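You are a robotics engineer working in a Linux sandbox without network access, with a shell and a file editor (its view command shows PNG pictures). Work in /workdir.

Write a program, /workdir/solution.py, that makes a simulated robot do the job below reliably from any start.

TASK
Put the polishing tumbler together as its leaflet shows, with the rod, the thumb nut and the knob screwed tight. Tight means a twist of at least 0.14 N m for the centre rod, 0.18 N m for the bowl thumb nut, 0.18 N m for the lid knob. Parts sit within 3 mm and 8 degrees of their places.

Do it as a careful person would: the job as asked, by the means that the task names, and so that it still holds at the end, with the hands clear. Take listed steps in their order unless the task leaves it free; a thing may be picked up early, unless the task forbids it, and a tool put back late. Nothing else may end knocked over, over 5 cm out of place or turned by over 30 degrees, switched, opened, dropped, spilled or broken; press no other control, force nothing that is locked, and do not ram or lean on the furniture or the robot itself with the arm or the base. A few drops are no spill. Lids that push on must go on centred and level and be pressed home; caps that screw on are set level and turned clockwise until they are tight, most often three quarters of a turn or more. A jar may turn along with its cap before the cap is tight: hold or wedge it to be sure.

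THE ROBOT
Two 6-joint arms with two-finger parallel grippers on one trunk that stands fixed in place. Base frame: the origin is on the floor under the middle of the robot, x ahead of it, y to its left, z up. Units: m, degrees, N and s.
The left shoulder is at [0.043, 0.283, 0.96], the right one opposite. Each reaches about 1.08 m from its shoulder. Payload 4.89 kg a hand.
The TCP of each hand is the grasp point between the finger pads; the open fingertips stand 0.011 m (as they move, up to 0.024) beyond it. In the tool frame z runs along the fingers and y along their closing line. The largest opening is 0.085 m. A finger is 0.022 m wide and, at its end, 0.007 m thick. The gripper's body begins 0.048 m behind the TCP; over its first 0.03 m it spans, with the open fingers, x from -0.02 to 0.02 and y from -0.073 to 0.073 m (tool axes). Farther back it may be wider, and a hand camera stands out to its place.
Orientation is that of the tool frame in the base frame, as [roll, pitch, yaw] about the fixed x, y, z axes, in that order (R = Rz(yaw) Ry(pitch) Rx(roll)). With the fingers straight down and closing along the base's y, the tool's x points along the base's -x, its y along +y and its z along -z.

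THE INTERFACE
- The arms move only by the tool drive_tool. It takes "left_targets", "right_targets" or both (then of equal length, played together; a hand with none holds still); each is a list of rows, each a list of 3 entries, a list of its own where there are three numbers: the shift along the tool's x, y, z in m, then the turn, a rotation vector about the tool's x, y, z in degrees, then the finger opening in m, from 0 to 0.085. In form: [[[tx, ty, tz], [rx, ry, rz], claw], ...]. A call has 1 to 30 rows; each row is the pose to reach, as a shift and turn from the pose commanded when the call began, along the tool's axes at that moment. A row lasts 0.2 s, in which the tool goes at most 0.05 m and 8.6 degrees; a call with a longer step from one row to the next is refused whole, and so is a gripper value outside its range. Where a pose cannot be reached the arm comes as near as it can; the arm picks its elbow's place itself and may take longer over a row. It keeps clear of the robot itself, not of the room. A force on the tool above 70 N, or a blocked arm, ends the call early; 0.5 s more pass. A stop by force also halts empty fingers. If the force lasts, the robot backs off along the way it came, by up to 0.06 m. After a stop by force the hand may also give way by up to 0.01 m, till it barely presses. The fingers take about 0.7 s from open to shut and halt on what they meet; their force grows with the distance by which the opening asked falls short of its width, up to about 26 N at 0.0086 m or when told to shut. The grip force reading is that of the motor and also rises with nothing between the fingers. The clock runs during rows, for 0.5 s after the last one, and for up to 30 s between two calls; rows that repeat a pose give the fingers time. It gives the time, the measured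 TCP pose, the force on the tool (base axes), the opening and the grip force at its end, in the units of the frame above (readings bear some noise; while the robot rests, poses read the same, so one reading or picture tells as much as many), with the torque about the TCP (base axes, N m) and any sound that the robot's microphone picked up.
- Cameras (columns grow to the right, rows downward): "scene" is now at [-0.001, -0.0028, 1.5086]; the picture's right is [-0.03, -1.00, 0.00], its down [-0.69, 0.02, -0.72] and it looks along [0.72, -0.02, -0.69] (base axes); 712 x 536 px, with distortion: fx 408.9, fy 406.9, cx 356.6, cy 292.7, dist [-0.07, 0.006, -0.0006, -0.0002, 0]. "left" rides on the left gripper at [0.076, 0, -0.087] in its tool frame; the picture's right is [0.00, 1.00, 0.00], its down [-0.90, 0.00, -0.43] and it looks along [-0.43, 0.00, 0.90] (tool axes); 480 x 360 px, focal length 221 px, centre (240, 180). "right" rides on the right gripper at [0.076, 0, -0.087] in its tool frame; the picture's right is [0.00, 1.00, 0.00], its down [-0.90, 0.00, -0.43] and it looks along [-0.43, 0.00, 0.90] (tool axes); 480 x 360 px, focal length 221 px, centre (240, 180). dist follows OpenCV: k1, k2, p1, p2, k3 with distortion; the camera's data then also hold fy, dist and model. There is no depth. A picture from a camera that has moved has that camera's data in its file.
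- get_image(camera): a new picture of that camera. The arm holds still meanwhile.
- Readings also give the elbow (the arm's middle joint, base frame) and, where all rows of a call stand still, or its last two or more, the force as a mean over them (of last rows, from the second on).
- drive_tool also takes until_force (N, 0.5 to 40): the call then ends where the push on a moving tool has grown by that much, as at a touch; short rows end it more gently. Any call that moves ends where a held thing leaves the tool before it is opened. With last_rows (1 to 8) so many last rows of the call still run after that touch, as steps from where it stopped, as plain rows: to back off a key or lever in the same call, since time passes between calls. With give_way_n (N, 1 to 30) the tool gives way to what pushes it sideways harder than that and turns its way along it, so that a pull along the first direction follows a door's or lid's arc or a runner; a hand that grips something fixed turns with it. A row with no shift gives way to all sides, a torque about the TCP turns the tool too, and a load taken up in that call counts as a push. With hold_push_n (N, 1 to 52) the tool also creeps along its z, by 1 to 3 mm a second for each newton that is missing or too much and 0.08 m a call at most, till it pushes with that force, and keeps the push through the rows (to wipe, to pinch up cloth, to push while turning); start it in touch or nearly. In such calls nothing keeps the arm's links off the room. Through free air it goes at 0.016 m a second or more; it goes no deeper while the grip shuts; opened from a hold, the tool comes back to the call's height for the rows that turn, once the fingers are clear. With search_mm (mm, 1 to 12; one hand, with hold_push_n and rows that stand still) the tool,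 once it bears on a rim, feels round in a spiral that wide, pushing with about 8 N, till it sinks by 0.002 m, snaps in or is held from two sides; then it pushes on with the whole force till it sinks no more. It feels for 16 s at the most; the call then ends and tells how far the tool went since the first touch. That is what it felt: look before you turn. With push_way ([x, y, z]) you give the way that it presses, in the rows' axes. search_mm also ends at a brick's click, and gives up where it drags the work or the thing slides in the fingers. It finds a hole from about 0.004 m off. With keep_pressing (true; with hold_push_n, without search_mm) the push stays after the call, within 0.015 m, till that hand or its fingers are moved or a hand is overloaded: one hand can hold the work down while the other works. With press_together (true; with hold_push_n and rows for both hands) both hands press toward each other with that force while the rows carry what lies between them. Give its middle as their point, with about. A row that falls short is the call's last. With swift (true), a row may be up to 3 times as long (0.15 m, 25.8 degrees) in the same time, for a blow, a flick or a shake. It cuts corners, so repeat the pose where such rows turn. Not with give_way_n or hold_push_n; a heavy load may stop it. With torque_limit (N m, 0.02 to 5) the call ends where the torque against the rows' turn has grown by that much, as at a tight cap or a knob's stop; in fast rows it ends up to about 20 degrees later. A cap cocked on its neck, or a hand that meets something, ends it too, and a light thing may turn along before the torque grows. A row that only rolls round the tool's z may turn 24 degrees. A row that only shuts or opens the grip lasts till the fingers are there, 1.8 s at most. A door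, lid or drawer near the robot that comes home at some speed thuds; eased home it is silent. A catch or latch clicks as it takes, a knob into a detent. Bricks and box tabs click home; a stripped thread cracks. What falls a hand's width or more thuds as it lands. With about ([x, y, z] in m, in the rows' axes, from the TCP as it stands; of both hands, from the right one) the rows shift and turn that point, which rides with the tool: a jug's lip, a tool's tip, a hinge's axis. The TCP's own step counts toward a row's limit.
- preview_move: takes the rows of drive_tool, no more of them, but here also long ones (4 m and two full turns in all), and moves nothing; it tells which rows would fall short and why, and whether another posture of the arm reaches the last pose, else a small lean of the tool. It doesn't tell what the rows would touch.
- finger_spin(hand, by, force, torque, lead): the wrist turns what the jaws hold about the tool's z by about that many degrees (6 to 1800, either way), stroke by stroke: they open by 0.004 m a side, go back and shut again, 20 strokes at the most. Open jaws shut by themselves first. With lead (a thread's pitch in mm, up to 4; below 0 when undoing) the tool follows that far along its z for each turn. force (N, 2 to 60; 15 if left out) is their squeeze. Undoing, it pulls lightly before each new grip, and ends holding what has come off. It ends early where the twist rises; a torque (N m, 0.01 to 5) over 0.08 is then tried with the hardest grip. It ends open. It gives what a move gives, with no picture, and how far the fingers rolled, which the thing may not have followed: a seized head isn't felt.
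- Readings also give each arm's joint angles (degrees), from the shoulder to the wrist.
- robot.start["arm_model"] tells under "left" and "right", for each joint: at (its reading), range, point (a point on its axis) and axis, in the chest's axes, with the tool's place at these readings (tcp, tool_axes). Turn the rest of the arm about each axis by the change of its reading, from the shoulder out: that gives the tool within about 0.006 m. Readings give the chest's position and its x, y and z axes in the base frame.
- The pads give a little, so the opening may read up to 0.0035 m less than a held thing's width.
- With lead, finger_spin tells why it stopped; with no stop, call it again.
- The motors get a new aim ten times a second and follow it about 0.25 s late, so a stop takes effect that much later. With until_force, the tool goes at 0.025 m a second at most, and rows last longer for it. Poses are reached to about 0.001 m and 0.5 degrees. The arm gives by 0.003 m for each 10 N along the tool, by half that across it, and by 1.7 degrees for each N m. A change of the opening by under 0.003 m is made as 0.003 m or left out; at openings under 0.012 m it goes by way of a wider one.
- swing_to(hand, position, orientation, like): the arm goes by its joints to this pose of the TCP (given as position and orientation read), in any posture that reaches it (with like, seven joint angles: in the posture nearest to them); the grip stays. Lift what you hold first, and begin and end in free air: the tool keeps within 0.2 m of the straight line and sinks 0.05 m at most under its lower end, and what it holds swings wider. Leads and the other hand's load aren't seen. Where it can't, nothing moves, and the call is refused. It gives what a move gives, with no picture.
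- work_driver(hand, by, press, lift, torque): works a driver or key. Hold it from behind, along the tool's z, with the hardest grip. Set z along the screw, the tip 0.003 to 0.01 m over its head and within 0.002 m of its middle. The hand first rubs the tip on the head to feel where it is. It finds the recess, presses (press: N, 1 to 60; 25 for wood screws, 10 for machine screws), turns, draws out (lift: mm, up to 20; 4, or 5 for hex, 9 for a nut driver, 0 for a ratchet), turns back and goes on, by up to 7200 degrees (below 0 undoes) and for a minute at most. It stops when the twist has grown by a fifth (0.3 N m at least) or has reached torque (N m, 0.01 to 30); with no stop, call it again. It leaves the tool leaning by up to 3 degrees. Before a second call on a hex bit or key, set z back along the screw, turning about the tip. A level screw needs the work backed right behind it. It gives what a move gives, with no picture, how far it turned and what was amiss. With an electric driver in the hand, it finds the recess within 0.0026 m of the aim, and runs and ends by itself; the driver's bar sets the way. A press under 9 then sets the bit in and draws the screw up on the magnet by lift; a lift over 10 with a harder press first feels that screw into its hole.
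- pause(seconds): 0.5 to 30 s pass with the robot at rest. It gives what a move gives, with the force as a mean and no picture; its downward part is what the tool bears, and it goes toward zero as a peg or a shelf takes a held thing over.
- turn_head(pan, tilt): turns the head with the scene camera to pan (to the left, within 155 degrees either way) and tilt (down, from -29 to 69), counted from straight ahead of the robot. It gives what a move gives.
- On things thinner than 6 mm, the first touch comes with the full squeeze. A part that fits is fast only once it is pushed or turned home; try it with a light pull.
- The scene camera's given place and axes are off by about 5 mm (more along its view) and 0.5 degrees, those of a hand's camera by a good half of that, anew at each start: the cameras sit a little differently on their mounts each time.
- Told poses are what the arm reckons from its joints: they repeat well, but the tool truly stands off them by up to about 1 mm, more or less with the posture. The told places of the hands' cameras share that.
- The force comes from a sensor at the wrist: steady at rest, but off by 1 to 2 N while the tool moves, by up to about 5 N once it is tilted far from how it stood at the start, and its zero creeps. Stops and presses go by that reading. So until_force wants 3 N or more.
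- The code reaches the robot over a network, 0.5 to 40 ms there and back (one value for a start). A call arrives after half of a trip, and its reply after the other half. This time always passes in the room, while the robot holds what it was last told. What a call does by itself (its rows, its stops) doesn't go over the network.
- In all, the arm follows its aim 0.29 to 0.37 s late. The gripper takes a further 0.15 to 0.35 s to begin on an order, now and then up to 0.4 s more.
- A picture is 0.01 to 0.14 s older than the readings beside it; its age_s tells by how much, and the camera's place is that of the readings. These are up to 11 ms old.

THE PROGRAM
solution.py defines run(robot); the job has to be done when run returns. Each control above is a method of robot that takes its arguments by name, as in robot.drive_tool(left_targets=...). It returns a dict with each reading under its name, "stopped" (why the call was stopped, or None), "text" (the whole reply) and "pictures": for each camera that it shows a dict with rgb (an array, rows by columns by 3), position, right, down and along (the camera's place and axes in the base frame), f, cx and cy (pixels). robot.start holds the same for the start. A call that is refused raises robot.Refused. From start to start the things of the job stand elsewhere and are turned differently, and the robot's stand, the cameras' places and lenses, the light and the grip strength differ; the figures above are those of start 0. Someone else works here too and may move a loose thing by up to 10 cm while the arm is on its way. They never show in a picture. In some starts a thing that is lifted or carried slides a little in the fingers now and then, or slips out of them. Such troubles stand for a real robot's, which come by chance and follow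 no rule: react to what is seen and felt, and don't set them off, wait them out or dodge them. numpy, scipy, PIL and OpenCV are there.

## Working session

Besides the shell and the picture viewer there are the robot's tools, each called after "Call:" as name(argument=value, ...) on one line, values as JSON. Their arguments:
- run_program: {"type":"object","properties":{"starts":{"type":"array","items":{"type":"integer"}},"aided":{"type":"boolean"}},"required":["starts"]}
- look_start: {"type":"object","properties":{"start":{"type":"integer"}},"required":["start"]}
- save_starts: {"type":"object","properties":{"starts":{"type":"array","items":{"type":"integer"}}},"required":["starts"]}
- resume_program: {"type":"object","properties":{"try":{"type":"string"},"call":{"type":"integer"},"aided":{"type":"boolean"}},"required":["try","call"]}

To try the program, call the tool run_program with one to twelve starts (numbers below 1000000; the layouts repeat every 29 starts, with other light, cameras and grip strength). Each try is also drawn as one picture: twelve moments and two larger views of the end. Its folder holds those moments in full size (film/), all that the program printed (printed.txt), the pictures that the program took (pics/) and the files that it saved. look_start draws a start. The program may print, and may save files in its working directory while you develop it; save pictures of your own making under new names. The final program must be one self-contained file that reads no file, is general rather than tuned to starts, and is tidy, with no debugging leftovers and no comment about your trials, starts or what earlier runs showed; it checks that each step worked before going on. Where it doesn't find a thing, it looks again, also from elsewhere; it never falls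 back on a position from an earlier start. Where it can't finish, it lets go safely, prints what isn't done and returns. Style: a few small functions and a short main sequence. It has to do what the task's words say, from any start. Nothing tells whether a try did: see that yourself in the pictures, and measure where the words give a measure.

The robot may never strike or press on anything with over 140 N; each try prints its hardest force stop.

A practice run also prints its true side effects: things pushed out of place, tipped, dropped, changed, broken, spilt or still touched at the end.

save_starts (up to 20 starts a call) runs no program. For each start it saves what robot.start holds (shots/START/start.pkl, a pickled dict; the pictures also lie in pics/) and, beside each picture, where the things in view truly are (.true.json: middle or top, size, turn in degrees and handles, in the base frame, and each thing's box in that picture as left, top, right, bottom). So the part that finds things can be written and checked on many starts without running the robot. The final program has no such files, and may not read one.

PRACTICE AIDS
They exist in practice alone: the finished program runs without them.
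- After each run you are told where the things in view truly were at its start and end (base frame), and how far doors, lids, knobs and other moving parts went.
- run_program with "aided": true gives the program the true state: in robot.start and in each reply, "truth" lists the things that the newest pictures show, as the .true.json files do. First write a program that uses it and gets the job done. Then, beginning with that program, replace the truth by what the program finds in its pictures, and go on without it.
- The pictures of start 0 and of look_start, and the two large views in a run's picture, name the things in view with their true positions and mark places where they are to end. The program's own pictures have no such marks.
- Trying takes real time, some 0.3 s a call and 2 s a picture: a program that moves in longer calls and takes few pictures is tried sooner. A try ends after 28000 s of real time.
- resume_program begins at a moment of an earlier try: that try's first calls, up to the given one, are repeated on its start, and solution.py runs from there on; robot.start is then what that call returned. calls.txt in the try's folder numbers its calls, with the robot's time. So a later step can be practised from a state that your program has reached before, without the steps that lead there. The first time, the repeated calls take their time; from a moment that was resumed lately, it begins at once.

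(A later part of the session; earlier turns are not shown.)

View /workdir/pics/all.png

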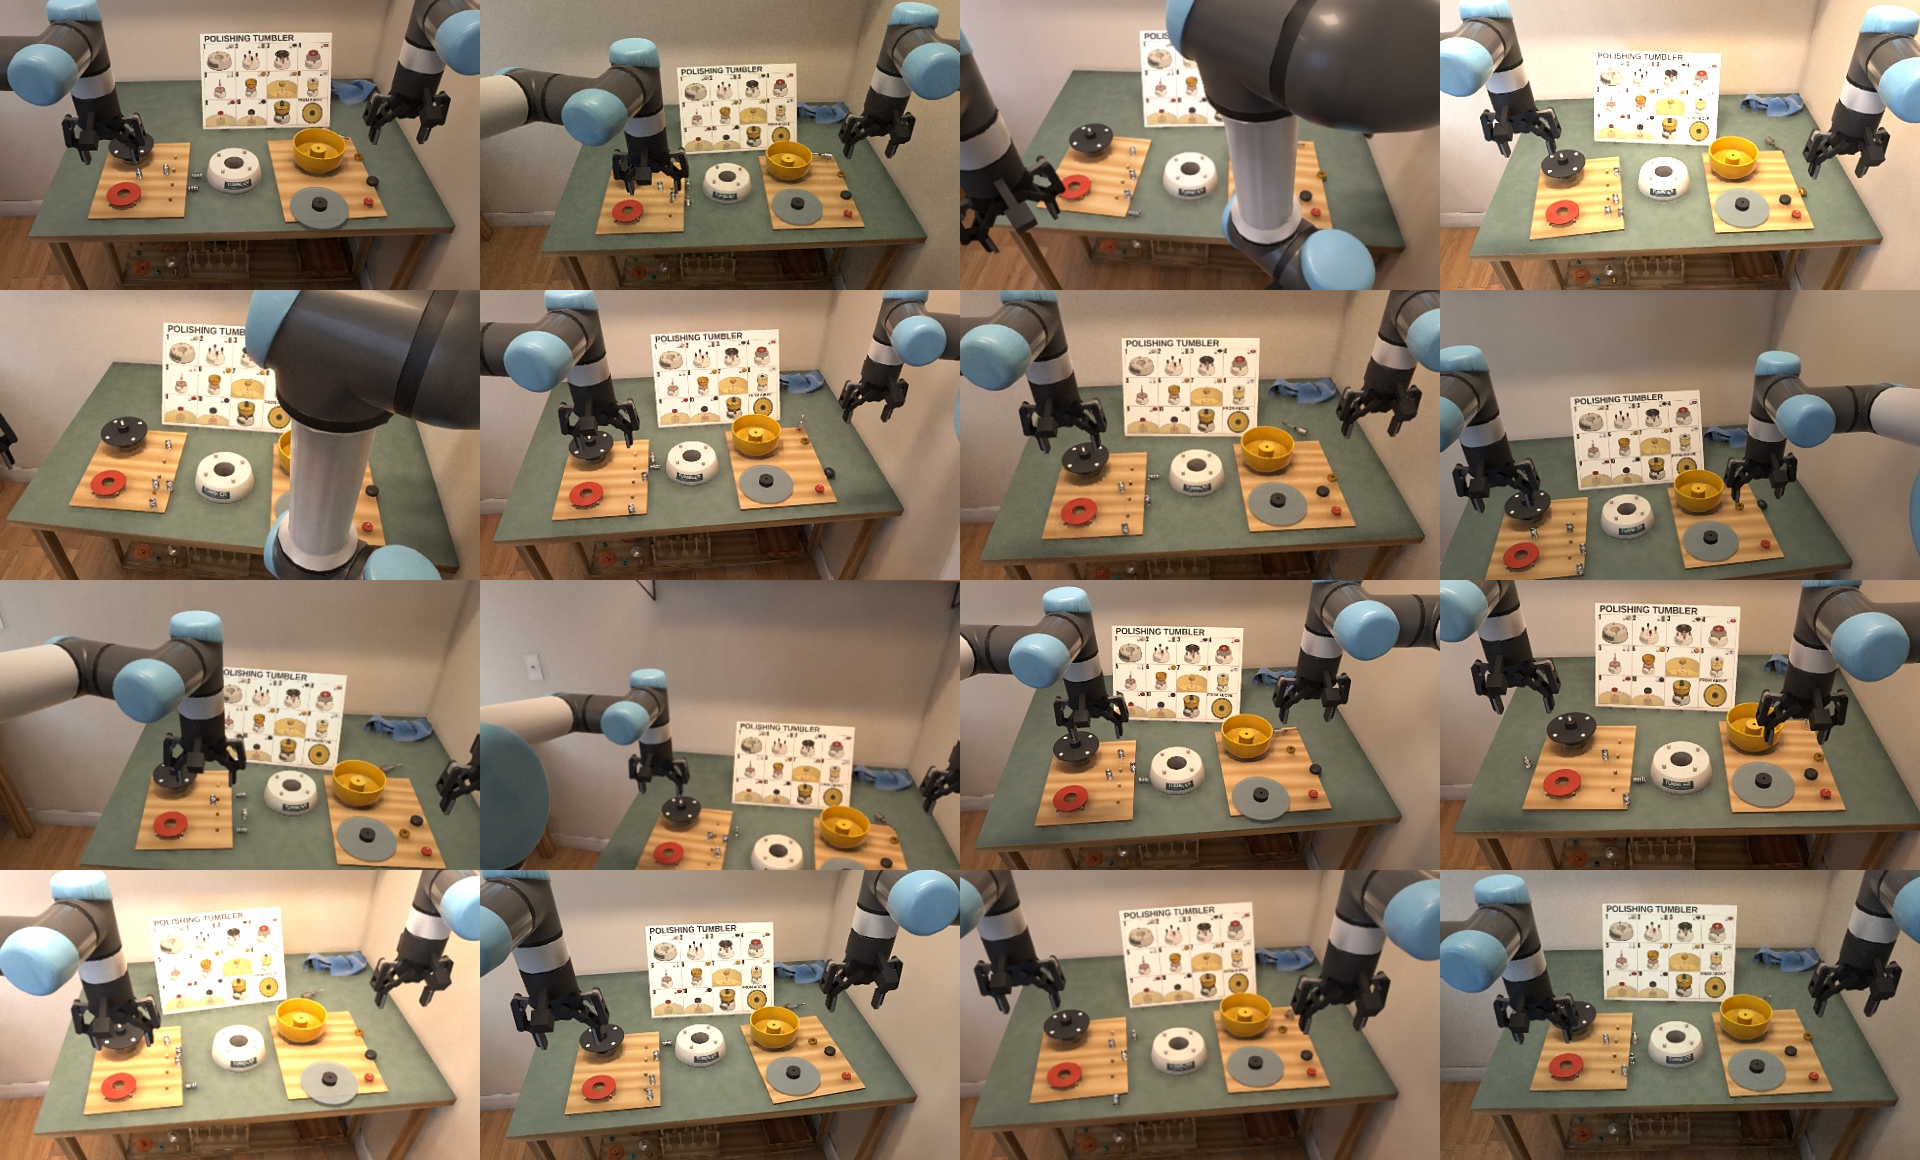

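```bash
mkdir -p /workdir/dev && cd /workdir && cat > dev/lib0.py <<'EOF'
import numpy as np, cv2, pickle
from scipy.spatial.transform import Rotation as Rot

def unit(v):
    v = np.asarray(v, float); return v / np.linalg.norm(v)
def rz(d): return Rot.from_euler('z', d, degrees=True).as_matrix()
def rv(v): return Rot.from_rotvec(v, degrees=True).as_matrix()
DOWN = np.diag([-1., 1., -1.])
CAMP = np.array([0.076, 0, -0.087])
CAMA = unit([-0.4306, 0, 0.9025])

class Arm:
    def __init__(s, robot, side):
        s.robot, s.side = robot, side
        s.take(robot.start); s.claw = min(0.085, s.width)
    def take(s, r):
        s.r = r
        s.p = np.array(r[s.side + '_position'])
        s.R = Rot.from_euler('xyz', r[s.side + '_orientation'], degrees=True).as_matrix()
        s.F = np.array(r[s.side + '_contact_force']); s.T = np.array(r[s.side + '_ft_torque'])
        s.width = r[s.side + '_width']
        return r
    def rows(s, p, R, claw, step=0.045, turn=8.0):
        d = s.R.T @ (np.asarray(p) - s.p); w = Rot.from_matrix(s.R.T @ R).as_rotvec(degrees=True)
        n = int(max(1, np.ceil(np.linalg.norm(d) / step), np.ceil(np.linalg.norm(w) / turn)))
        return [[(d * k / n).tolist(), (w * k / n).tolist(), claw] for k in range(1, n + 1)]
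    def drive(s, rows, **kw):
        return s.take(s.robot.drive_tool(**{s.side + '_targets': rows}, **kw))
    def move(s, p=None, R=None, claw=None, step=0.045, turn=8.0, **kw):
        p = s.p if p is None else p; R = s.R if R is None else R
        if claw is not None: s.claw = claw
        while True:
            rows = s.rows(p, R, s.claw, step, turn)
            r = s.drive(rows[:30], **kw)
            if len(rows) <= 30 or r['stopped']: break
        e = np.asarray(p) - s.p
        print(s.side, 'move t=%.1f' % r['clock'], np.round(s.p, 4), 'err mm', np.round(e * 1000, 1), 'deg', np.round(Rot.from_matrix(s.R.T @ R).as_rotvec(degrees=True), 2), 'F', s.F, 'T', s.T, 'w', s.width, r['stopped'], list(r['pictures']))
        return r
    def view(s, target, dist, yaw=0, pitch=0):
        R = rz(yaw) @ rv([0, -pitch, 0]) @ DOWN
        c = np.asarray(target) - dist * (R @ CAMA)
        return c - R @ CAMP, R
    def pic(s):
        r = s.robot.get_image(camera=s.side)
        return r
EOF
cat dev/lib0.py > solution.py; cat >> solution.py <<'EOF'

def run(robot):
    L, Rr = Arm(robot, 'left'), Arm(robot, 'right')
    print(robot.start['truth'][:2])
    a = Rr
    r = a.move(*a.view([1.13, -0.13, 0.87], 0.27, 0, 40)); print(r['text']); 
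    r = a.pic(); print(r['text']); print(r.keys())
    for y in (-0.22, -0.04):
        for z, x in ((0.92, 1.15), (0.83, 1.12)):
            a.move(*a.view([x, y, z], 0.17, 0, 40)); a.pic()
    a.move([0.75, -0.2, 1.0], DOWN)
    for t, d in (([0.884, -0.028, 0.79], 0.17), ([0.933, -0.274, 0.80], 0.17), ([0.737, -0.247, 0.76], 0.17), ([0.79, -0.40, 0.755], 0.15), ([0.941, -0.404, 0.755], 0.19), ([1.064, -0.361, 0.752], 0.21)):
        p, R = a.view(t, d, 0, 0)
        a.move(p + [0, 0, 0.08], R); a.move(p, R); a.pic(); a.move(p + [0, 0, 0.08], R)
    a.move([0.6, -0.4, 1.05], DOWN)
    a = L
    for t, d, pitch in (([0.965, 0.27, 0.81], 0.17, 0), ([0.965, 0.27, 0.78], 0.19, 35), ([0.795, 0.27, 0.762], 0.16, 0), ([0.795, 0.27, 0.762], 0.17, 30), ([0.86, 0.13, 0.76], 0.17, 0)):
        p, R = a.view(t, d, 0, pitch)
        a.move(p + [0, 0, 0.08], R); a.move(p, R); a.pic(); a.move(p + [0, 0, 0.08], R)
EOF
python3 - <<'EOF'
import json,numpy as np,cv2
c=json.load(open('/workdir/start0/pics/000_scene.json'))
def ray(u,v):
    K=np.array([[c['f'],0,c['cx']],[0,c['fy'],c['cy']],[0,0,1]])
    x,y=cv2.undistortPoints(np.array([[[u,v]]],float),K,np.array(c['dist']))[0,0]
    return x*np.array(c['right'])+y*np.array(c['down'])+np.array(c['along'])
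for uv in [(323,228),(451,228)]:
    d=ray(*uv);p=np.array(c['position']);print(p+d*(0.745-p[2])/d[2])
for uv in [(321,133),(451,133)]:
    d=ray(*uv);p=np.array(c['position']);print([ (p+d*(z-p[2])/d[2]).round(3) for z in (0.95,1.0,1.03)])
EOF
```

```text
[1.11144279 0.07005255 0.745     ]
[ 1.09887212 -0.34824089  0.745     ]
[array([1.388, 0.074, 0.95 ]), array([1.264, 0.067, 1.   ]), array([1.189, 0.063, 1.03 ])]
[array([ 1.378, -0.375,  0.95 ]), array([ 1.255, -0.341,  1.   ]), array([ 1.181, -0.321,  1.03 ])]
```

```bash
cd /workdir && sed -i 's/\[1.13, -0.13, 0.87\], 0.27/[1.145, -0.135, 0.885], 0.25/; s/for y in (-0.22, -0.04)/for y in (-0.24, -0.03)/; s/((0.92, 1.15), (0.83, 1.12))/((0.98, 1.17), (0.91, 1.15), (0.84, 1.13))/; s/\[x, y, z\], 0.17, 0, 40/[x, y, z], 0.15, 0, 40/' solution.py
```

```text
(no output)
```

Call:
run_program(starts=[0], aided=true)

```text
start 0: the program ran to its end; ended at 58 s after 60 calls; force stops 0; side effects: none; picture: runs/003_start0/film.png
truly, at the start (base frame, m): tumbler base middle [0.884, -0.028, 0.771], turned -82.0 degrees; coil spring middle [0.827, 0.085, 0.748], turned 179.0 degrees; coil spring middle [0.879, 0.079, 0.748], turned -179.0 degrees; coil spring middle [0.892, 0.165, 0.763], turned -135.0 degrees; coil spring middle [0.875, 0.24, 0.763], turned -76.0 degrees; motor plate middle [0.965, 0.27, 0.792], turned -90.0 degrees; rubber cushion middle [0.795, 0.27, 0.762], turned -90.0 degrees; tumbler bowl middle [0.933, -0.274, 0.783], turned -88.0 degrees; tumbler lid middle [0.737, -0.247, 0.76], turned 103.0 degrees; lid washer middle [0.749, -0.381, 0.758], turned -87.0 degrees; centre rod middle [1.064, -0.361, 0.752], turned -125.0 degrees; bowl thumb nut middle [0.941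, -0.404, 0.755], turned 174.0 degrees; lid knob middle [0.83, -0.415, 0.757], turned -17.0 degrees; spring board middle [0.88, 0.23, 0.752], turned -90.0 degrees; bowl board middle [0.875, -0.28, 0.754], turned -87.0 degrees
truly, at the end (base frame, m): tumbler base middle [0.884, -0.028, 0.771], turned -82.0 degrees; coil spring middle [0.827, 0.085, 0.748], turned 179.0 degrees; coil spring middle [0.879, 0.079, 0.748], turned -179.0 degrees; coil spring middle [0.892, 0.165, 0.763], turned -135.0 degrees; coil spring middle [0.875, 0.24, 0.763], turned -76.0 degrees; motor plate middle [0.965, 0.27, 0.792], turned -90.0 degrees; rubber cushion middle [0.795, 0.27, 0.762], turned -90.0 degrees; tumbler bowl middle [0.933, -0.274, 0.783], turned -88.0 degrees; tumbler lid middle [0.737, -0.247, 0.76], turned 103.0 degrees; lid washer middle [0.749, -0.381, 0.758], turned -87.0 degrees; centre rod middle [1.064, -0.361, 0.752], turned -125.0 degrees; bowl thumb nut middle [0.941, -0.404, 0.755], turned 174.0 degrees; lid knob middle [0.83, -0.415, 0.757], turned -17.0 degrees; spring board middle [0.88, 0.23, 0.752], turned -90.0 degrees; bowl board middle [0.875, -0.28, 0.754], turned -87.0 degrees; tumbler leaflet middle [1.216, -0.142, 0.873], turned -89.0 degrees
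65.2] deg [-0.   0.4 -0.2] F [-1.1  0.5  0.4] T [-0.08 -0.14  0.02] w 0.0852 None []
right move t=34.6 [ 0.9638 -0.3915  0.9204] err mm [85.8 30.5 14.1] deg [-0.   0.7 -0.2] F [-0.1  0.6  0.9] T [-0.09 -0.03  0.02] w 0.0852 None []
right move t=37.2 [ 0.5995 -0.4012  1.049 ] err mm [0.5 1.2 1. ] deg [0.2 0.3 0.3] F [-0.2  1.1  0.1] T [-0.15 -0.01  0.  ] w 0.0852 None []
left move t=39.6 [0.9366 0.2659 0.9614] err mm [31.2  4.1 -5. ] deg [-0.1 -0.  -0.1] F [-0.7  0.6  0.6] T [-0.12 -0.11 -0.01] w 0.0852 None []
left move t=40.6 [0.9526 0.2683 0.9141] err mm [ 15.2   1.7 -37.7] deg [-0.1  0.6 -0.1] F [-0.5  0.   0.5] T [-0.02 -0.11  0.01] w 0.0852 None []
left move t=41.5 [0.9523 0.2683 0.9185] err mm [15.5  1.7 37.9] deg [-0.1  0.7 -0.1] F [-0.5  0.1 -0.1] T [-0.03 -0.09 -0.01] w 0.0852 None []
left move t=43.2 [0.9122 0.2704 0.9253] err mm [-0.4 -0.4  0.6] deg [0.37 0.2  0.25] F [1.3 0.5 0.1] T [-0.05  0.21 -0.09] w 0.0852 None []
left move t=44.3 [0.9113 0.2695 0.8456] err mm [0.5 0.5 0.3] deg [-0.46 -0.1  -0.08] F [ 0.8  0.3 -0.4] T [-0.06  0.08 -0.07] w 0.0852 None []
left move t=45.3 [0.9119 0.2701 0.9259] err mm [-0.1 -0.1 -0. ] deg [-0.03 -0.2  -0.33] F [ 0.7  0.5 -0.7] T [-0.08  0.07 -0.1 ] w 0.0852 None []
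left move t=47.0 [0.8019 0.2692 0.8991] err mm [0.2 0.8 0.3] deg [0.1 0.2 0.2] F [-0.7  0.1  0.2] T [-0.02 -0.1   0.  ] w 0.0852 None []
left move t=48.0 [0.8028 0.2699 0.8196] err mm [-0.7  0.1 -0.2] deg [0.1 0.1 0.1] F [-0.8 -0.4  0.6] T [ 0.04 -0.13  0.  ] w 0.0852 None []
left move t=49.0 [0.8018 0.2698 0.8998] err mm [ 0.3  0.2 -0.4] deg [-0.4 -0.2  0.1] F [-0.5  0.1 -0.3] T [-0.04 -0.08 -0.01] w 0.0852 None []
left move t=50.5 [0.7642 0.2705 0.9011] err mm [ 0.  -0.5 -0.2] deg [0.3 0.2 0. ] F [1.3 0.7 0. ] T [-0.1   0.19 -0.09] w 0.0852 None []
left move t=51.5 [0.7637 0.2693 0.8208] err mm [0.5 0.7 0.1] deg [-0.25 -0.1  -0.26] F [ 0.1 -0.6  1.1] T [0.06 0.12 0.  ] w 0.0852 None []
left move t=52.6 [0.7644 0.2707 0.9008] err mm [-0.2 -0.7  0.1] deg [-0.05 -0.1   0.26] F [0.8 0.4 0.1] T [-0.08  0.13 -0.08] w 0.0852 None []
left move t=55.0 [0.8627 0.1306 0.9058] err mm [ 0.1 -0.6  0.6] deg [ 0.2 -0.1 -0. ] F [-0.5  0.9 -0.4] T [-0.15 -0.09  0.  ] w 0.0852 None []
left move t=56.0 [0.8633 0.1296 0.8266] err mm [-0.5  0.4 -0.2] deg [ 0.2 -0.1 -0. ] F [-1.5  0.5  0.8] T [-0.11 -0.23  0.  ] w 0.0852 None []
left move t=57.9 [0.862  0.1295 0.906 ] err mm [0.8 0.5 0.4] deg [-0.3  0.3 -0. ] F [-0.8  0.2  0.2] T [-0.04 -0.13  0.  ] w 0.0852 None []
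```

```bash
cd /workdir && ls runs/003_start0 runs/003_start0/pics; head -c 7000 runs/003_start0/printed.txt; head -5 runs/003_start0/calls.txt | cut -c1-300
cat > dev/mont.py <<'EOF'
import sys
from PIL import Image, ImageDraw
def mont(files, cols, scale, out, crop=None):
    ims=[Image.open(f).convert('RGB') for f in files]
    if crop: ims=[i.crop(crop) for i in ims]
    w=int(max(i.width for i in ims)*scale); h=int(max(i.height for i in ims)*scale)
    W=Image.new('RGB',(cols*w,-(-len(ims)//cols)*h))
    for k,(i,f) in enumerate(zip(ims,files)):
        i=i.resize((int(i.width*scale),int(i.height*scale)),Image.LANCZOS)
        ImageDraw.Draw(i).text((3,3),'/'.join(f.split('/')[-3:]),fill=(0,255,255))
        W.paste(i,((k%cols)*w,(k//cols)*h))
    W.save(out)
if __name__=='__main__':
    a=sys.argv[1:]; crop=None
    if a[0].startswith('crop='): crop=tuple(map(int,a[0][5:].split(','))); a=a[1:]
    mont(a[2:],int(a[0]),float(a[1]),'/workdir/pics/m.png',crop)
EOF
```

```text
runs/003_start0:
calls.txt
film
film.png
pics
printed.txt
solution.py

runs/003_start0/pics:
000_left.json
000_left.png
000_right.json
000_right.png
000_scene.json
000_scene.png
002_right.json
002_right.png
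004_right.json
004_right.png
007_right.json
007_right.png
009_right.json
009_right.png
011_right.json
011_right.png
013_right.json
013_right.png
015_right.json
015_right.png
020_right.json
020_right.png
025_right.json
025_right.png
030_right.json
030_right.png
034_right.json
034_right.png
039_right.json
039_right.png
043_right.json
043_right.png
049_left.json
049_left.png
054_left.json
054_left.png
058_left.json
058_left.png
063_left.json
063_left.png
068_left.json
068_left.png
[{'name': 'tumbler base', 'centre': [0.884, -0.028, 0.771], 'size': [0.156, 0.156, 0.062], 'yaw': -82.0, 'tilt': 0, 'foot_top_z': [0.74, 0.802]}, {'name': 'coil spring', 'centre': [0.827, 0.085, 0.748], 'size': [0.018, 0.018, 0.03], 'yaw': 179.0, 'tilt': 90, 'foot_top_z': [0.737, 0.76]}]
right move t=3.0 [ 1.0319 -0.1351  0.9704] err mm [-0.3  0.1  0.5] deg [-0.36 -0.3  -0.08] F [ 0.3 -0.1 -1.2] T [ 0.02 -0.07  0.02] w 0.0852 None []
clock: 3.0
left_position: [0.6208, 0.2163, 1.0234]
left_orientation: [-179.9, 0.0, 179.9]
left_contact_force: [-0.3, 0.2, 0.5]
left_ft_torque: [-0.03, -0.05, -0.01]
left_width: 0.0852
left_grasp_force: 0.0
left_joint angles: [6.9, 14.1, 0.0, 91.6, 105.8, 89.9, 6.8]
left_elbow: [0.1621, 0.4011, 1.3721]
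right_position: [1.0319, -0.1351, 0.9704]
right_orientation: [-179.7, 39.7, 179.9]
right_contact_force: [0.3, -0.1, -1.2]
right_ft_torque: [0.02, -0.07, 0.02]
right_width: 0.0852
right_grasp_force: 0.0
right_joint angles: [10.4, 65.8, 0.0, 30.1, 135.2, 96.9, 8.1]
right_elbow: [0.4401, -0.343, 1.1341]
right joints allow a turn about the tool's z of: [160.0, -180.0]
chest position: [-0.0, -0.0001, 0.9599]
chest axes: [[1.0, 0.0001, -0.0001], [-0.0001, 1.0, 0.0], [0.0001, 0.0, 1.0]]
head pan, tilt: [-1.9, 43.6]
taken
dict_keys(['stopped', 'text', 'taken', 'truth', 'pictures'])
right move t=4.2 [ 1.0707 -0.1721  0.9892] err mm [ 76.9 -67.9  35.2] deg [0.3 0.3 0. ] F [ 0.3  0.  -2.1] T [ 0.02 -0.15  0.  ] w 0.0852 None []
right move t=5.1 [ 1.0726 -0.1768  0.9871] err mm [ 55.  -63.2 -32.7] deg [0.3 0.3 0. ] F [ 1.  -0.4 -1. ] T [0.06 0.05 0.03] w 0.0852 None []
right move t=6.1 [ 1.0915 -0.2139  0.9273] err mm [ 16.1 -26.1 -42.9] deg [0.3 0.4 0. ] F [ 0.6 -0.7 -1.3] T [ 0.11 -0.05  0.07] w 0.0852 None []
right move t=7.0 [ 1.0912 -0.2123  0.9284] err mm [ 56.4 182.3  96. ] deg [0.3 0.4 0. ] F [ 0.1 -0.2 -1.4] T [ 0.07 -0.1   0.02] w 0.0852 None []
right move t=7.8 [ 1.0903 -0.2091  0.9285] err mm [ 37.3 179.1  25.9] deg [0.2 0.3 0. ] F [ 0.4 -0.3 -1.3] T [ 0.06 -0.05  0.02] w 0.0852 None []
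right move t=8.8 [ 1.0902 -0.2033  0.9268] err mm [ 17.4 173.3 -42.4] deg [0.2 0.8 0. ] F [ 1.  -0.3 -0.8] T [0.05 0.04 0.02] w 0.0852 None []
right move t=11.2 [ 0.7494 -0.2     1.0013] err mm [ 0.6  0.  -1.3] deg [-0.2  0.2  0.3] F [-0.4  0.   0.1] T [ 0.   -0.03  0.01] w 0.0852 None []
right move t=13.1 [ 0.8739 -0.0433  0.9401] err mm [12.9 15.3 -3.7] deg [ 0.3  0.  -0.3] F [-0.3  0.5 -0.6] T [-0.07 -0.04  0.04] w 0.0852 None []
right move t=14.3 [ 0.8866 -0.0284  0.8567] err mm [ 0.2  0.4 -0.3] deg [ 0.2 -0.   0.1] F [-0.8  0.5  0.4] T [-0.06 -0.09  0.01] w 0.0852 None []
right move t=15.2 [ 0.8852 -0.0289  0.877 ] err mm [ 1.6  0.9 59.4] deg [0.2 0.5 0.2] F [-0.7  0.7 -0.3] T [-0.09 -0.08  0.02] w 0.0852 None []
right move t=17.9 [ 0.9351 -0.2726  0.9461] err mm [ 0.7 -1.4  0.3] deg [ 0.1  0.  -0.3] F [0.1 0.5 0.5] T [-0.09  0.03  0.01] w 0.0852 None []
right move t=19.8 [ 0.9355 -0.2752  0.8667] err mm [ 0.3  1.2 -0.3] deg [-0.4  0.   0.2] F [0.2 0.7 0.2] T [-0.1   0.03  0.02] w 0.0852 None []
right move t=20.8 [ 0.9358 -0.275   0.9464] err mm [-0.  1.  0.] deg [ 0.1 -0.   0.2] F [-0.7  0.8 -0.3] T [-0.13 -0.08  0.  ] w 0.0852 None []
right move t=22.5 [ 0.7394 -0.246   0.9072] err mm [ 0.4 -1.  -0.8] deg [ 0.1  0.  -0.4] F [-0.5  0.4  0. ] T [-0.08 -0.05  0.  ] w 0.0852 None []
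right move t=23.5 [ 0.7402 -0.2465  0.8264] err mm [-0.4 -0.5  0. ] deg [ 0.1 -0.2  0.2] F [0.3 1.  0.3] T [-0.13  0.06  0.02] w 0.0852 None []
right move t=24.6 [ 0.7399 -0.247   0.9069] err mm [-0.1  0.  -0.5] deg [ 0.1 -0.1  0.2] F [-0.1  0.9 -0.7] T [-0.13  0.01 -0.02] w 0.0852 None []
right move t=26.2 [ 0.8007 -0.4011  0.8831] err mm [0.7 1.1 0.3] deg [-0.2  0.2 -0.3] F [-0.1  1.5 -0.5] T [-0.23 -0.01 -0.01] w 0.0852 None []
right move t=27.2 [ 0.8013 -0.3993  0.8038] err mm [ 0.1 -0.7 -0.4] deg [ 0.2 -0.2 -0.2] F [-0.5  1.   0.8] T [-0.14 -0.06  0.  ] w 0.0852 None []
right move t=28.3 [ 0.8014 -0.3996  0.8833] err mm [ 0.  -0.4  0.1] deg [-0.3  0.3  0.3] F [-0.8  0.5 -0.6] T [-0.1  -0.11 -0.01] w 0.0852 None []
right move t=29.7 [ 0.9347 -0.4045  0.9192] err mm [0.5 0.5 0.3] deg [ 0.  -0.1 -0.3] F [-1.   0.7  0.1] T [-0.1  -0.15 -0.01] w 0.0852 None []
right move t=30.7 [ 0.9352 -0.4038  0.8397] err mm [-0.  -0.2 -0.2] deg [0.  0.1 0.2] F [-0.4  0.5  0.4] T [-0.06 -0.07  0.02] w 0.0852 None []
right move t=31.8 [ 0.9357 -0.4044  0.9188] err mm [-0.5  0.4  0.7] deg [0.  0.1 0.2] F [-0.2  0.7 -0.4] T [-0.11 -0.01  0.01] w 0.0852 None []
right move t=32.8 [ 0.9617 -0.3937  0.9226] err mm [87.9 32.7 11.9] deg [0.  0.2 0.3] F [-0.9 -0.2  0.1] T [ 0.03 -0.11  0.  ] w 0.0852 None []
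right move t=33.7 [ 0.963  -0.3925  0.9197] err mm [ 86.6  31.5 -65.2] deg [-0.   0.4 -0.2] F [-1.1  0.5  0.4] T [-0.08 -0.14  0.02] w 0.0852 None []
right move t=34.6 [ 0.9638 -0.3915  0.9204] err mm [85.8 30.5 14.1] deg [-0.   0.7 -0.2] F [-0.1  0.6  0.9] T [-0.09 -0.03  0.02] w 0.0852 None []
right move t=37.2 [ 0.5995 -0.4012  1.049 ] err mm [0.5 1.2 1. ] deg [0.2 0.3 0.3] F [-0.2  1.1  0.1] T [-0.15 -0.01  0.  ] w 0.0852 None []
left move t=39.6 [0.9366 0.2659 0.9614] err mm [31.2  4.1 -5. ] deg [-0.1 -0.  -0.1] F [-0.7  0.6  0.6] T [-0.12 -0.11 -0.01] w 0.0852 None []
left move t=40.6 [0.9526 0.2683 0.9141] err mm [ 15.2   1.7 -37.7] deg [-0.1  0.6 -0.1] F [-0.5  0.   0.5] T [-0.02 -0.11  0.01] w 0.0852 None []
left move t=41.5 [0.9523 0.2683 0.9185] err mm [15.5  1.7 37.9] deg [-0.1  0.7 -0.1] F [-0.5  0.1 -0.1] T [-0.03 -0.09 -0.01] w 0.0852 None []
left move t=43.2 [0.9122 0.2704 0.9253] err mm [-0.4 -0.4  0.6] deg [0.37 0.2  0.25] F [1.3 0.5 0.1] T [-0.05  0.21 -0.09] w 0.0852 None []
left move t=44.3 [0.9113 0.2695 0.8456] err mm [0.5 0.5 0.3] deg [-0.46 -0.1  -0.08] F [ 0.8  0.3 -0.4] T [-0.06  0.08 -0.07] w 0.0852 None []
left move t=45.3 [0.9119 0.2701 0.9259] err mm [-0.1 -0.1 -0. ] deg [-0.03 -0.2  -0.33] F [ 0.7  0.5 -0.7] T [-0.08  0.07 -0.1 ] w 0.0852 None []
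left move t=47.0 [0.8019 0.2692 0.8991] err mm [0.2 0.8 0.3] deg [0.1 0.2 0.2] F [-0.7  0.1  0.2] T [-0.02 -0.1   0.  ] w 0.0852 None []
left move t=48.0 [0.8028 0.2699 0.8196] err mm [-0.7  0.1 -0.2] deg [0.1 0.1 0.1] F [-0.8 -0.4  0.6] T [ 0.04 -0.13  0.  ] w 0.0852 None []
left move t=49.0 [0.8018 0.2698 0.8998] err mm [ 0.3  0.2 -0.4] deg [-0.4 -0.2  0.1] F [-0.5  0.1 -0.3] T [-0.04 -0.08 -0.01] w 0.0852 None []
left move t=50.5 [0.7642 0.2705 0.9011] err mm [ 0.  -0.5 -0.2] deg [0.3 0.2 0. ] F [1.3 0.7 0. ] T [-0.1   0.19 -0.09] w 0.0852 None []
left move t=51.5 [0.7637 0.2693 0.8208] err mm [0.5 0.7 0.1] deg [-0.25 -0.1  -0.26] F [ 0.1 -0.6  1.1] T [0.06 0.12 0.  ] w 0.0852 None []
left move t=52.6 [0.7644 0.2707 0.9008] err mm [-0.2 -0.7  0.1] deg [-0.05 -0.1   0.26] F [0.8 0.4 0.1] T [-0.08  0.13 -0.08] w 0.0852 None []
left move t=55.0 [0.8627 0.1306 0.9058] err mm [ 0.1 -0.6  0.6] deg [ 0.2 -0.1 -0. ] F [-0.5  0.9 -0.4] T [-0.15 -0.09  0.  ] w 0.0852 None []
left move t=56.0 [0.8633 0.1296 0.8266] err mm [-0.5  0.41 3.0 s drive_tool
2 3.0 s get_image
3 4.2 s drive_tool
4 4.2 s get_image
5 5.1 s drive_tool
```

```bash
cd /workdir && P=runs/003_start0/pics; python3 - <<'EOF'
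from PIL import Image
P='/workdir/runs/003_start0/pics/'
W=Image.new('RGB',(1920,720))
for k,n in enumerate(['002','009']):
    W.paste(Image.open(P+n+'_right.png').rotate(180).resize((960,720),Image.LANCZOS),(k*960,0))
W.save('/workdir/pics/leaf.png')
EOF
python3 dev/mont.py 3 1.3 $P/020_right.png $P/025_right.png $P/030_right.png $P/034_right.png $P/039_right.png $P/049_left.png $P/054_left.png $P/063_left.png $P/068_left.png
```

```text
(no output)
```

View /workdir/pics/leaf.png

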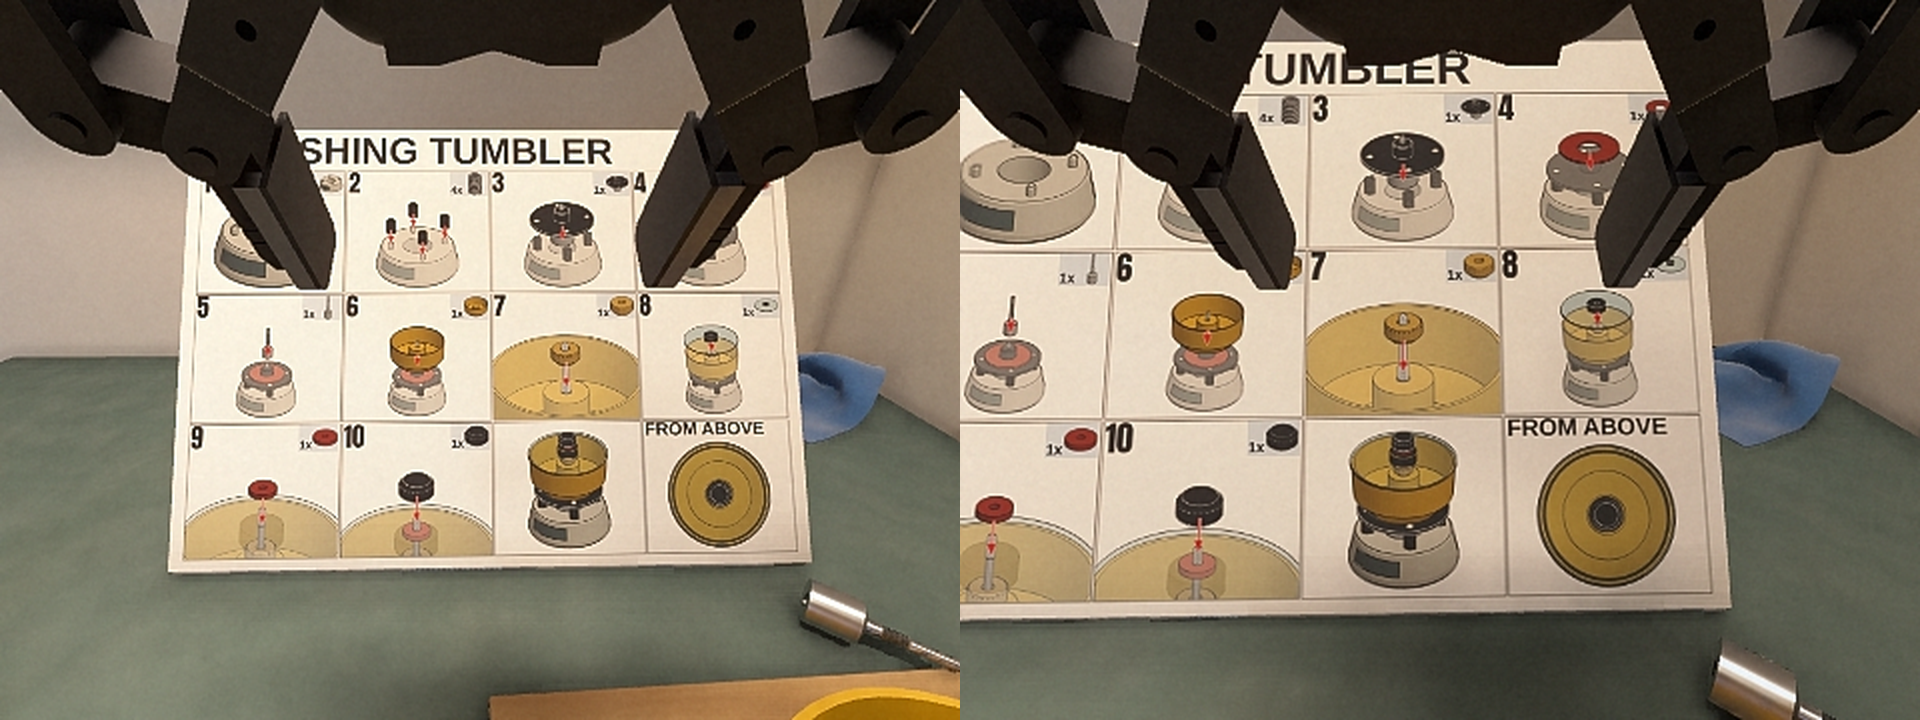

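View /workdir/pics/m.png

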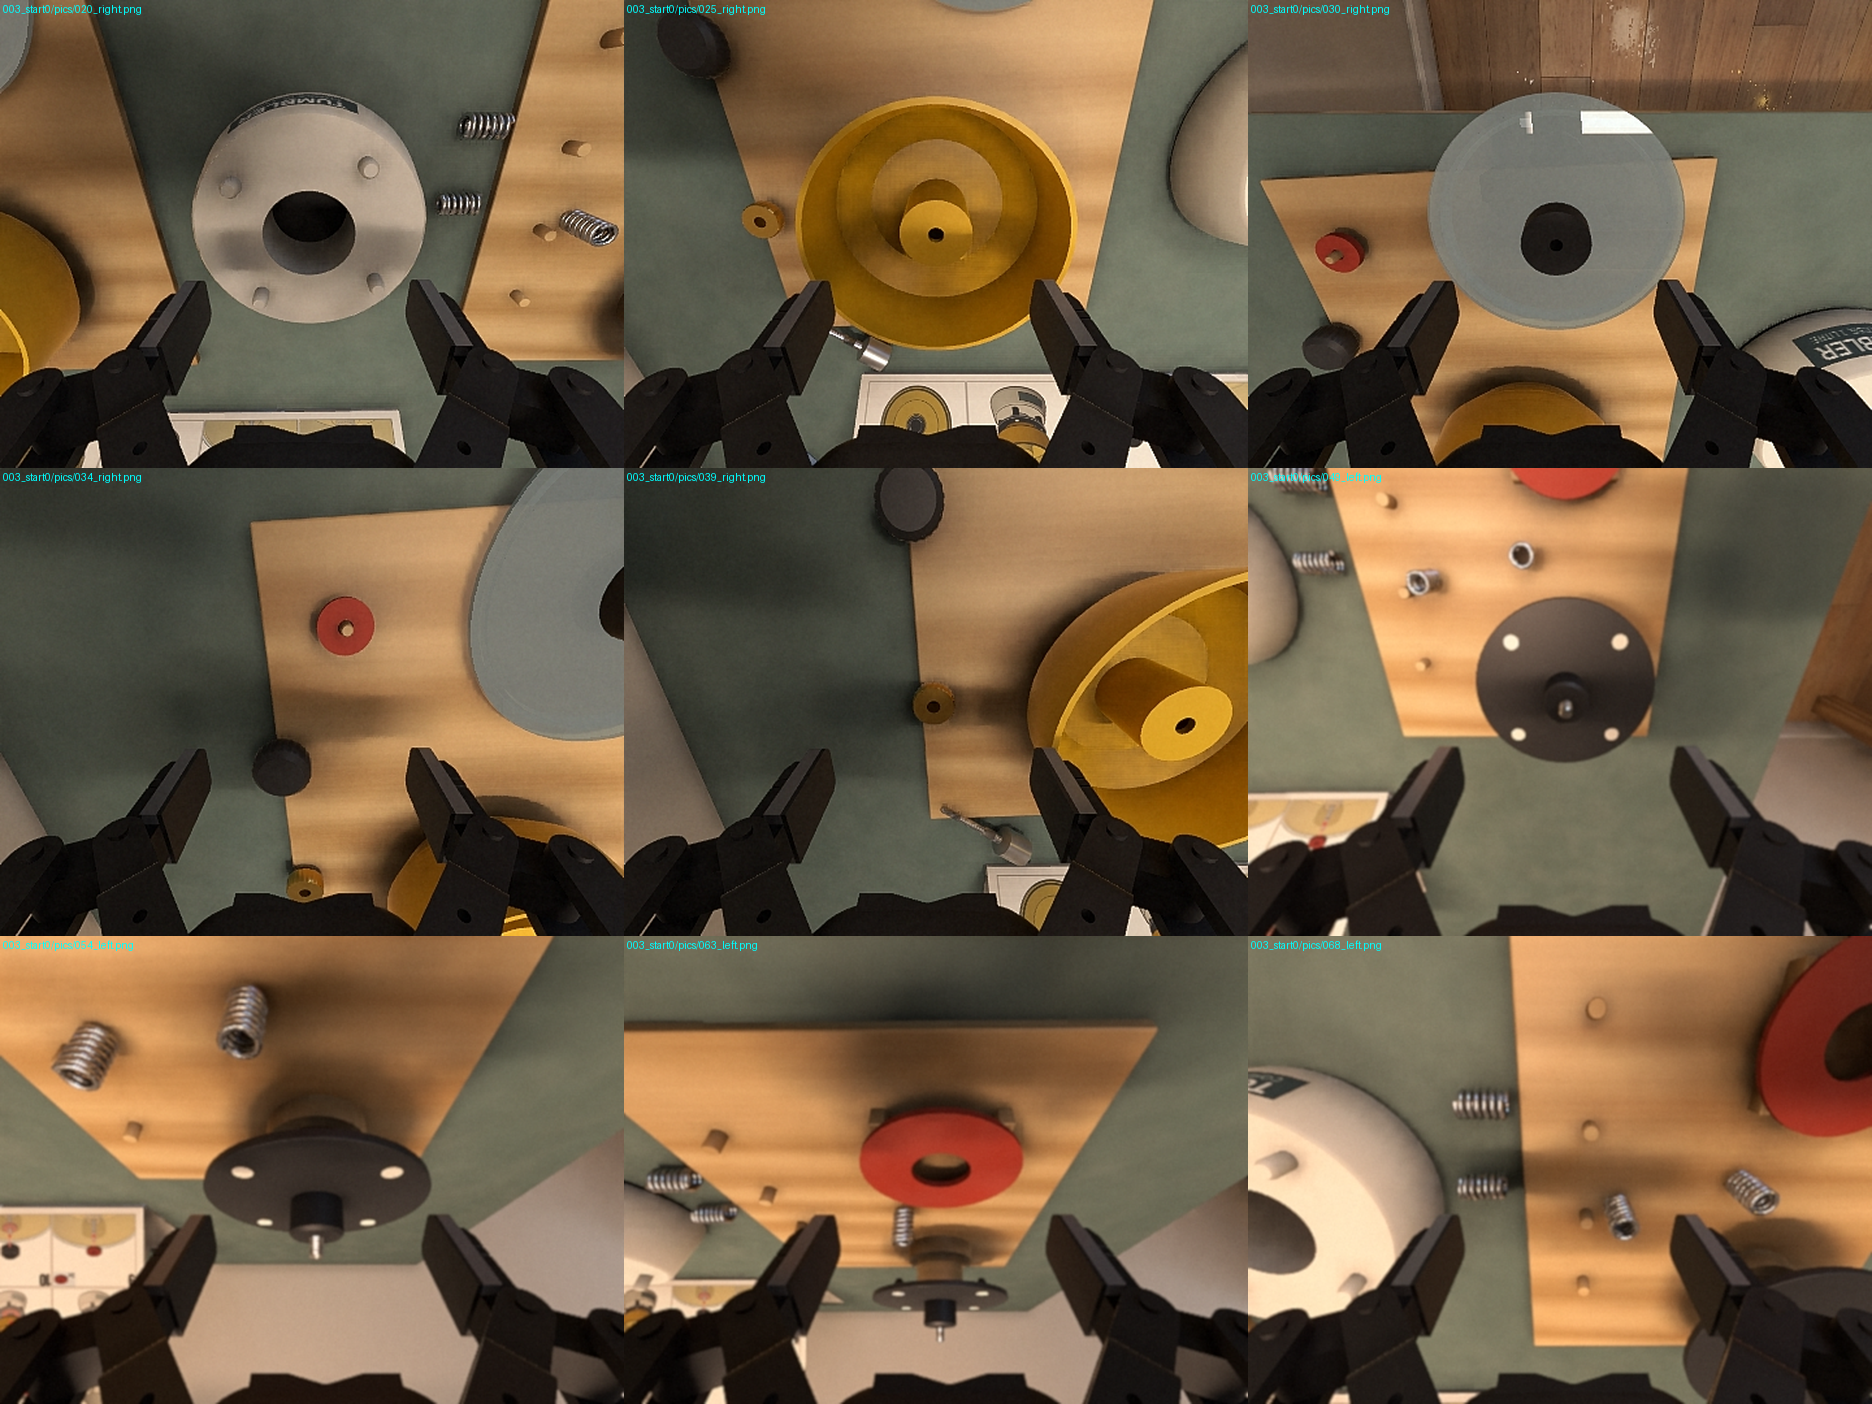

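```bash
cd /workdir && python3 - <<'EOF'
import pickle,numpy as np,cv2
from PIL import Image
from scipy.spatial.transform import Rotation as Rot
W=Image.new('RGB',(4*480,4*240))
for s in range(16):
    d=pickle.load(open(f'shots/{s}/start.pkl','rb'))
    o=[]
    for c in ('left','right'):
        p=d['pictures'][c]; g=cv2.cvtColor(p['rgb'],cv2.COLOR_RGB2GRAY).astype(float)
        R=Rot.from_euler('xyz',d[c+'_orientation'],degrees=True).as_matrix()
        gx=np.abs(np.diff(g,axis=1)); g2=np.abs(np.diff(cv2.GaussianBlur(g,(0,0),2),axis=1))
        o+=[c,p['f'],p['cx'],p['cy'],p.get('dist'),(R.T@(p['position']-d[c+'_position'])).round(4),(R.T@p['along']).round(3),'sharp %.1f'%(np.percentile(gx,99.5)/np.percentile(g2,99.5)),'mean %d'%g.mean()]
    print(s,*o, d['pictures']['scene']['f'])
    W.paste(Image.fromarray(d['pictures']['right' if s%2 else 'left']['rgb'][120:]),((s%4)*480,(s//4)*240))
W.save('pics/all.png')
EOF
```

```text
0 left 221.0 240.0 180.0 None [ 0.0759  0.0003 -0.0861] [-0.431 -0.001  0.902] sharp 2.0 mean 102 right 221.0 240.0 180.0 None [ 0.0762  0.0004 -0.0865] [-0.431 -0.001  0.902] sharp 4.6 mean 106 408.9
1 left 221.0 240.0 180.0 None [ 0.0759  0.0002 -0.0862] [-0.429 -0.     0.903] sharp 3.2 mean 95 right 221.0 240.0 180.0 None [ 0.0764  0.0001 -0.0863] [-0.429  0.001  0.904] sharp 3.2 mean 111 359.9
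2 left 221.0 240.0 180.0 None [ 0.0761 -0.     -0.0862] [-0.431  0.001  0.902] sharp 2.1 mean 105 right 221.0 240.0 180.0 None [ 0.0765  0.0001 -0.0869] [-0.431  0.001  0.902] sharp 2.0 mean 116 368.0
3 left 221.0 240.0 180.0 None [ 0.076   0.0001 -0.0863] [-0.432  0.001  0.902] sharp 4.0 mean 95 right 221.0 240.0 180.0 None [ 0.0765  0.0003 -0.0868] [-0.431  0.001  0.902] sharp 2.9 mean 108 379.0
4 left 221.0 240.0 180.0 None [ 0.0759  0.0001 -0.0859] [-0.43  -0.     0.903] sharp 4.1 mean 127 right 221.0 240.0 180.0 None [ 0.0764  0.0001 -0.0865] [-0.429  0.     0.903] sharp 2.1 mean 119 404.3
5 left 221.0 240.0 180.0 None [ 0.0757  0.0003 -0.0863] [-0.429 -0.001  0.903] sharp 3.8 mean 104 right 221.0 240.0 180.0 None [ 0.0767  0.0002 -0.0865] [-0.43  -0.002  0.903] sharp 2.7 mean 113 380.1
6 left 221.0 240.0 180.0 None [ 0.0759  0.     -0.0862] [-0.428  0.     0.904] sharp 4.3 mean 90 right 221.0 240.0 180.0 None [ 0.0764  0.0001 -0.0866] [-0.428 -0.001  0.904] sharp 2.8 mean 107 397.1
7 left 221.0 240.0 180.0 None [ 0.0759 -0.0001 -0.0864] [-0.43   0.     0.903] sharp 4.5 mean 102 right 221.0 240.0 180.0 None [ 0.0764  0.0003 -0.0868] [-0.43  -0.001  0.903] sharp 2.3 mean 103 389.2
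8 left 221.0 240.0 180.0 None [ 0.076   0.0001 -0.0859] [-0.429 -0.001  0.903] sharp 4.6 mean 95 right 221.0 240.0 180.0 None [ 0.0761  0.0001 -0.0868] [-0.429 -0.001  0.904] sharp 2.5 mean 120 385.0
9 left 221.0 240.0 180.0 None [ 0.0759  0.0003 -0.086 ] [-0.431 -0.001  0.902] sharp 2.0 mean 95 right 221.0 240.0 180.0 None [ 0.0763  0.0002 -0.0863] [-0.431 -0.     0.902] sharp 3.3 mean 119 342.7
10 left 221.0 240.0 180.0 None [ 0.0761  0.0003 -0.0861] [-0.431 -0.001  0.902] sharp 3.0 mean 95 right 221.0 240.0 180.0 None [ 0.0764  0.0003 -0.0866] [-0.431 -0.001  0.902] sharp 2.1 mean 104 381.1
11 left 221.0 240.0 180.0 None [ 0.0761  0.0002 -0.0861] [-0.43   0.001  0.903] sharp 3.1 mean 131 right 221.0 240.0 180.0 None [ 0.0765 -0.     -0.0866] [-0.429  0.001  0.903] sharp 3.1 mean 110 434.4
12 left 221.0 240.0 180.0 None [ 0.076   0.0001 -0.0862] [-0.429 -0.002  0.903] sharp 2.1 mean 123 right 221.0 240.0 180.0 None [ 0.0762  0.     -0.0864] [-0.43  -0.003  0.903] sharp 5.3 mean 114 378.8
13 left 221.0 240.0 180.0 None [ 0.0763  0.0001 -0.086 ] [-0.429 -0.     0.903] sharp 3.1 mean 115 right 221.0 240.0 180.0 None [ 0.0762  0.0002 -0.0865] [-0.429 -0.001  0.903] sharp 5.3 mean 108 379.7
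14 left 221.0 240.0 180.0 None [ 0.076  -0.     -0.0863] [-0.431  0.001  0.902] sharp 3.4 mean 92 right 221.0 240.0 180.0 None [ 0.0765  0.0001 -0.0865] [-0.431  0.     0.902] sharp 2.9 mean 118 398.7
15 left 221.0 240.0 180.0 None [ 0.0758  0.0001 -0.086 ] [-0.43  -0.     0.903] sharp 3.5 mean 97 right 221.0 240.0 180.0 None [ 0.076  -0.0002 -0.0866] [-0.429 -0.001  0.903] sharp 3.0 mean 103 397.4
```

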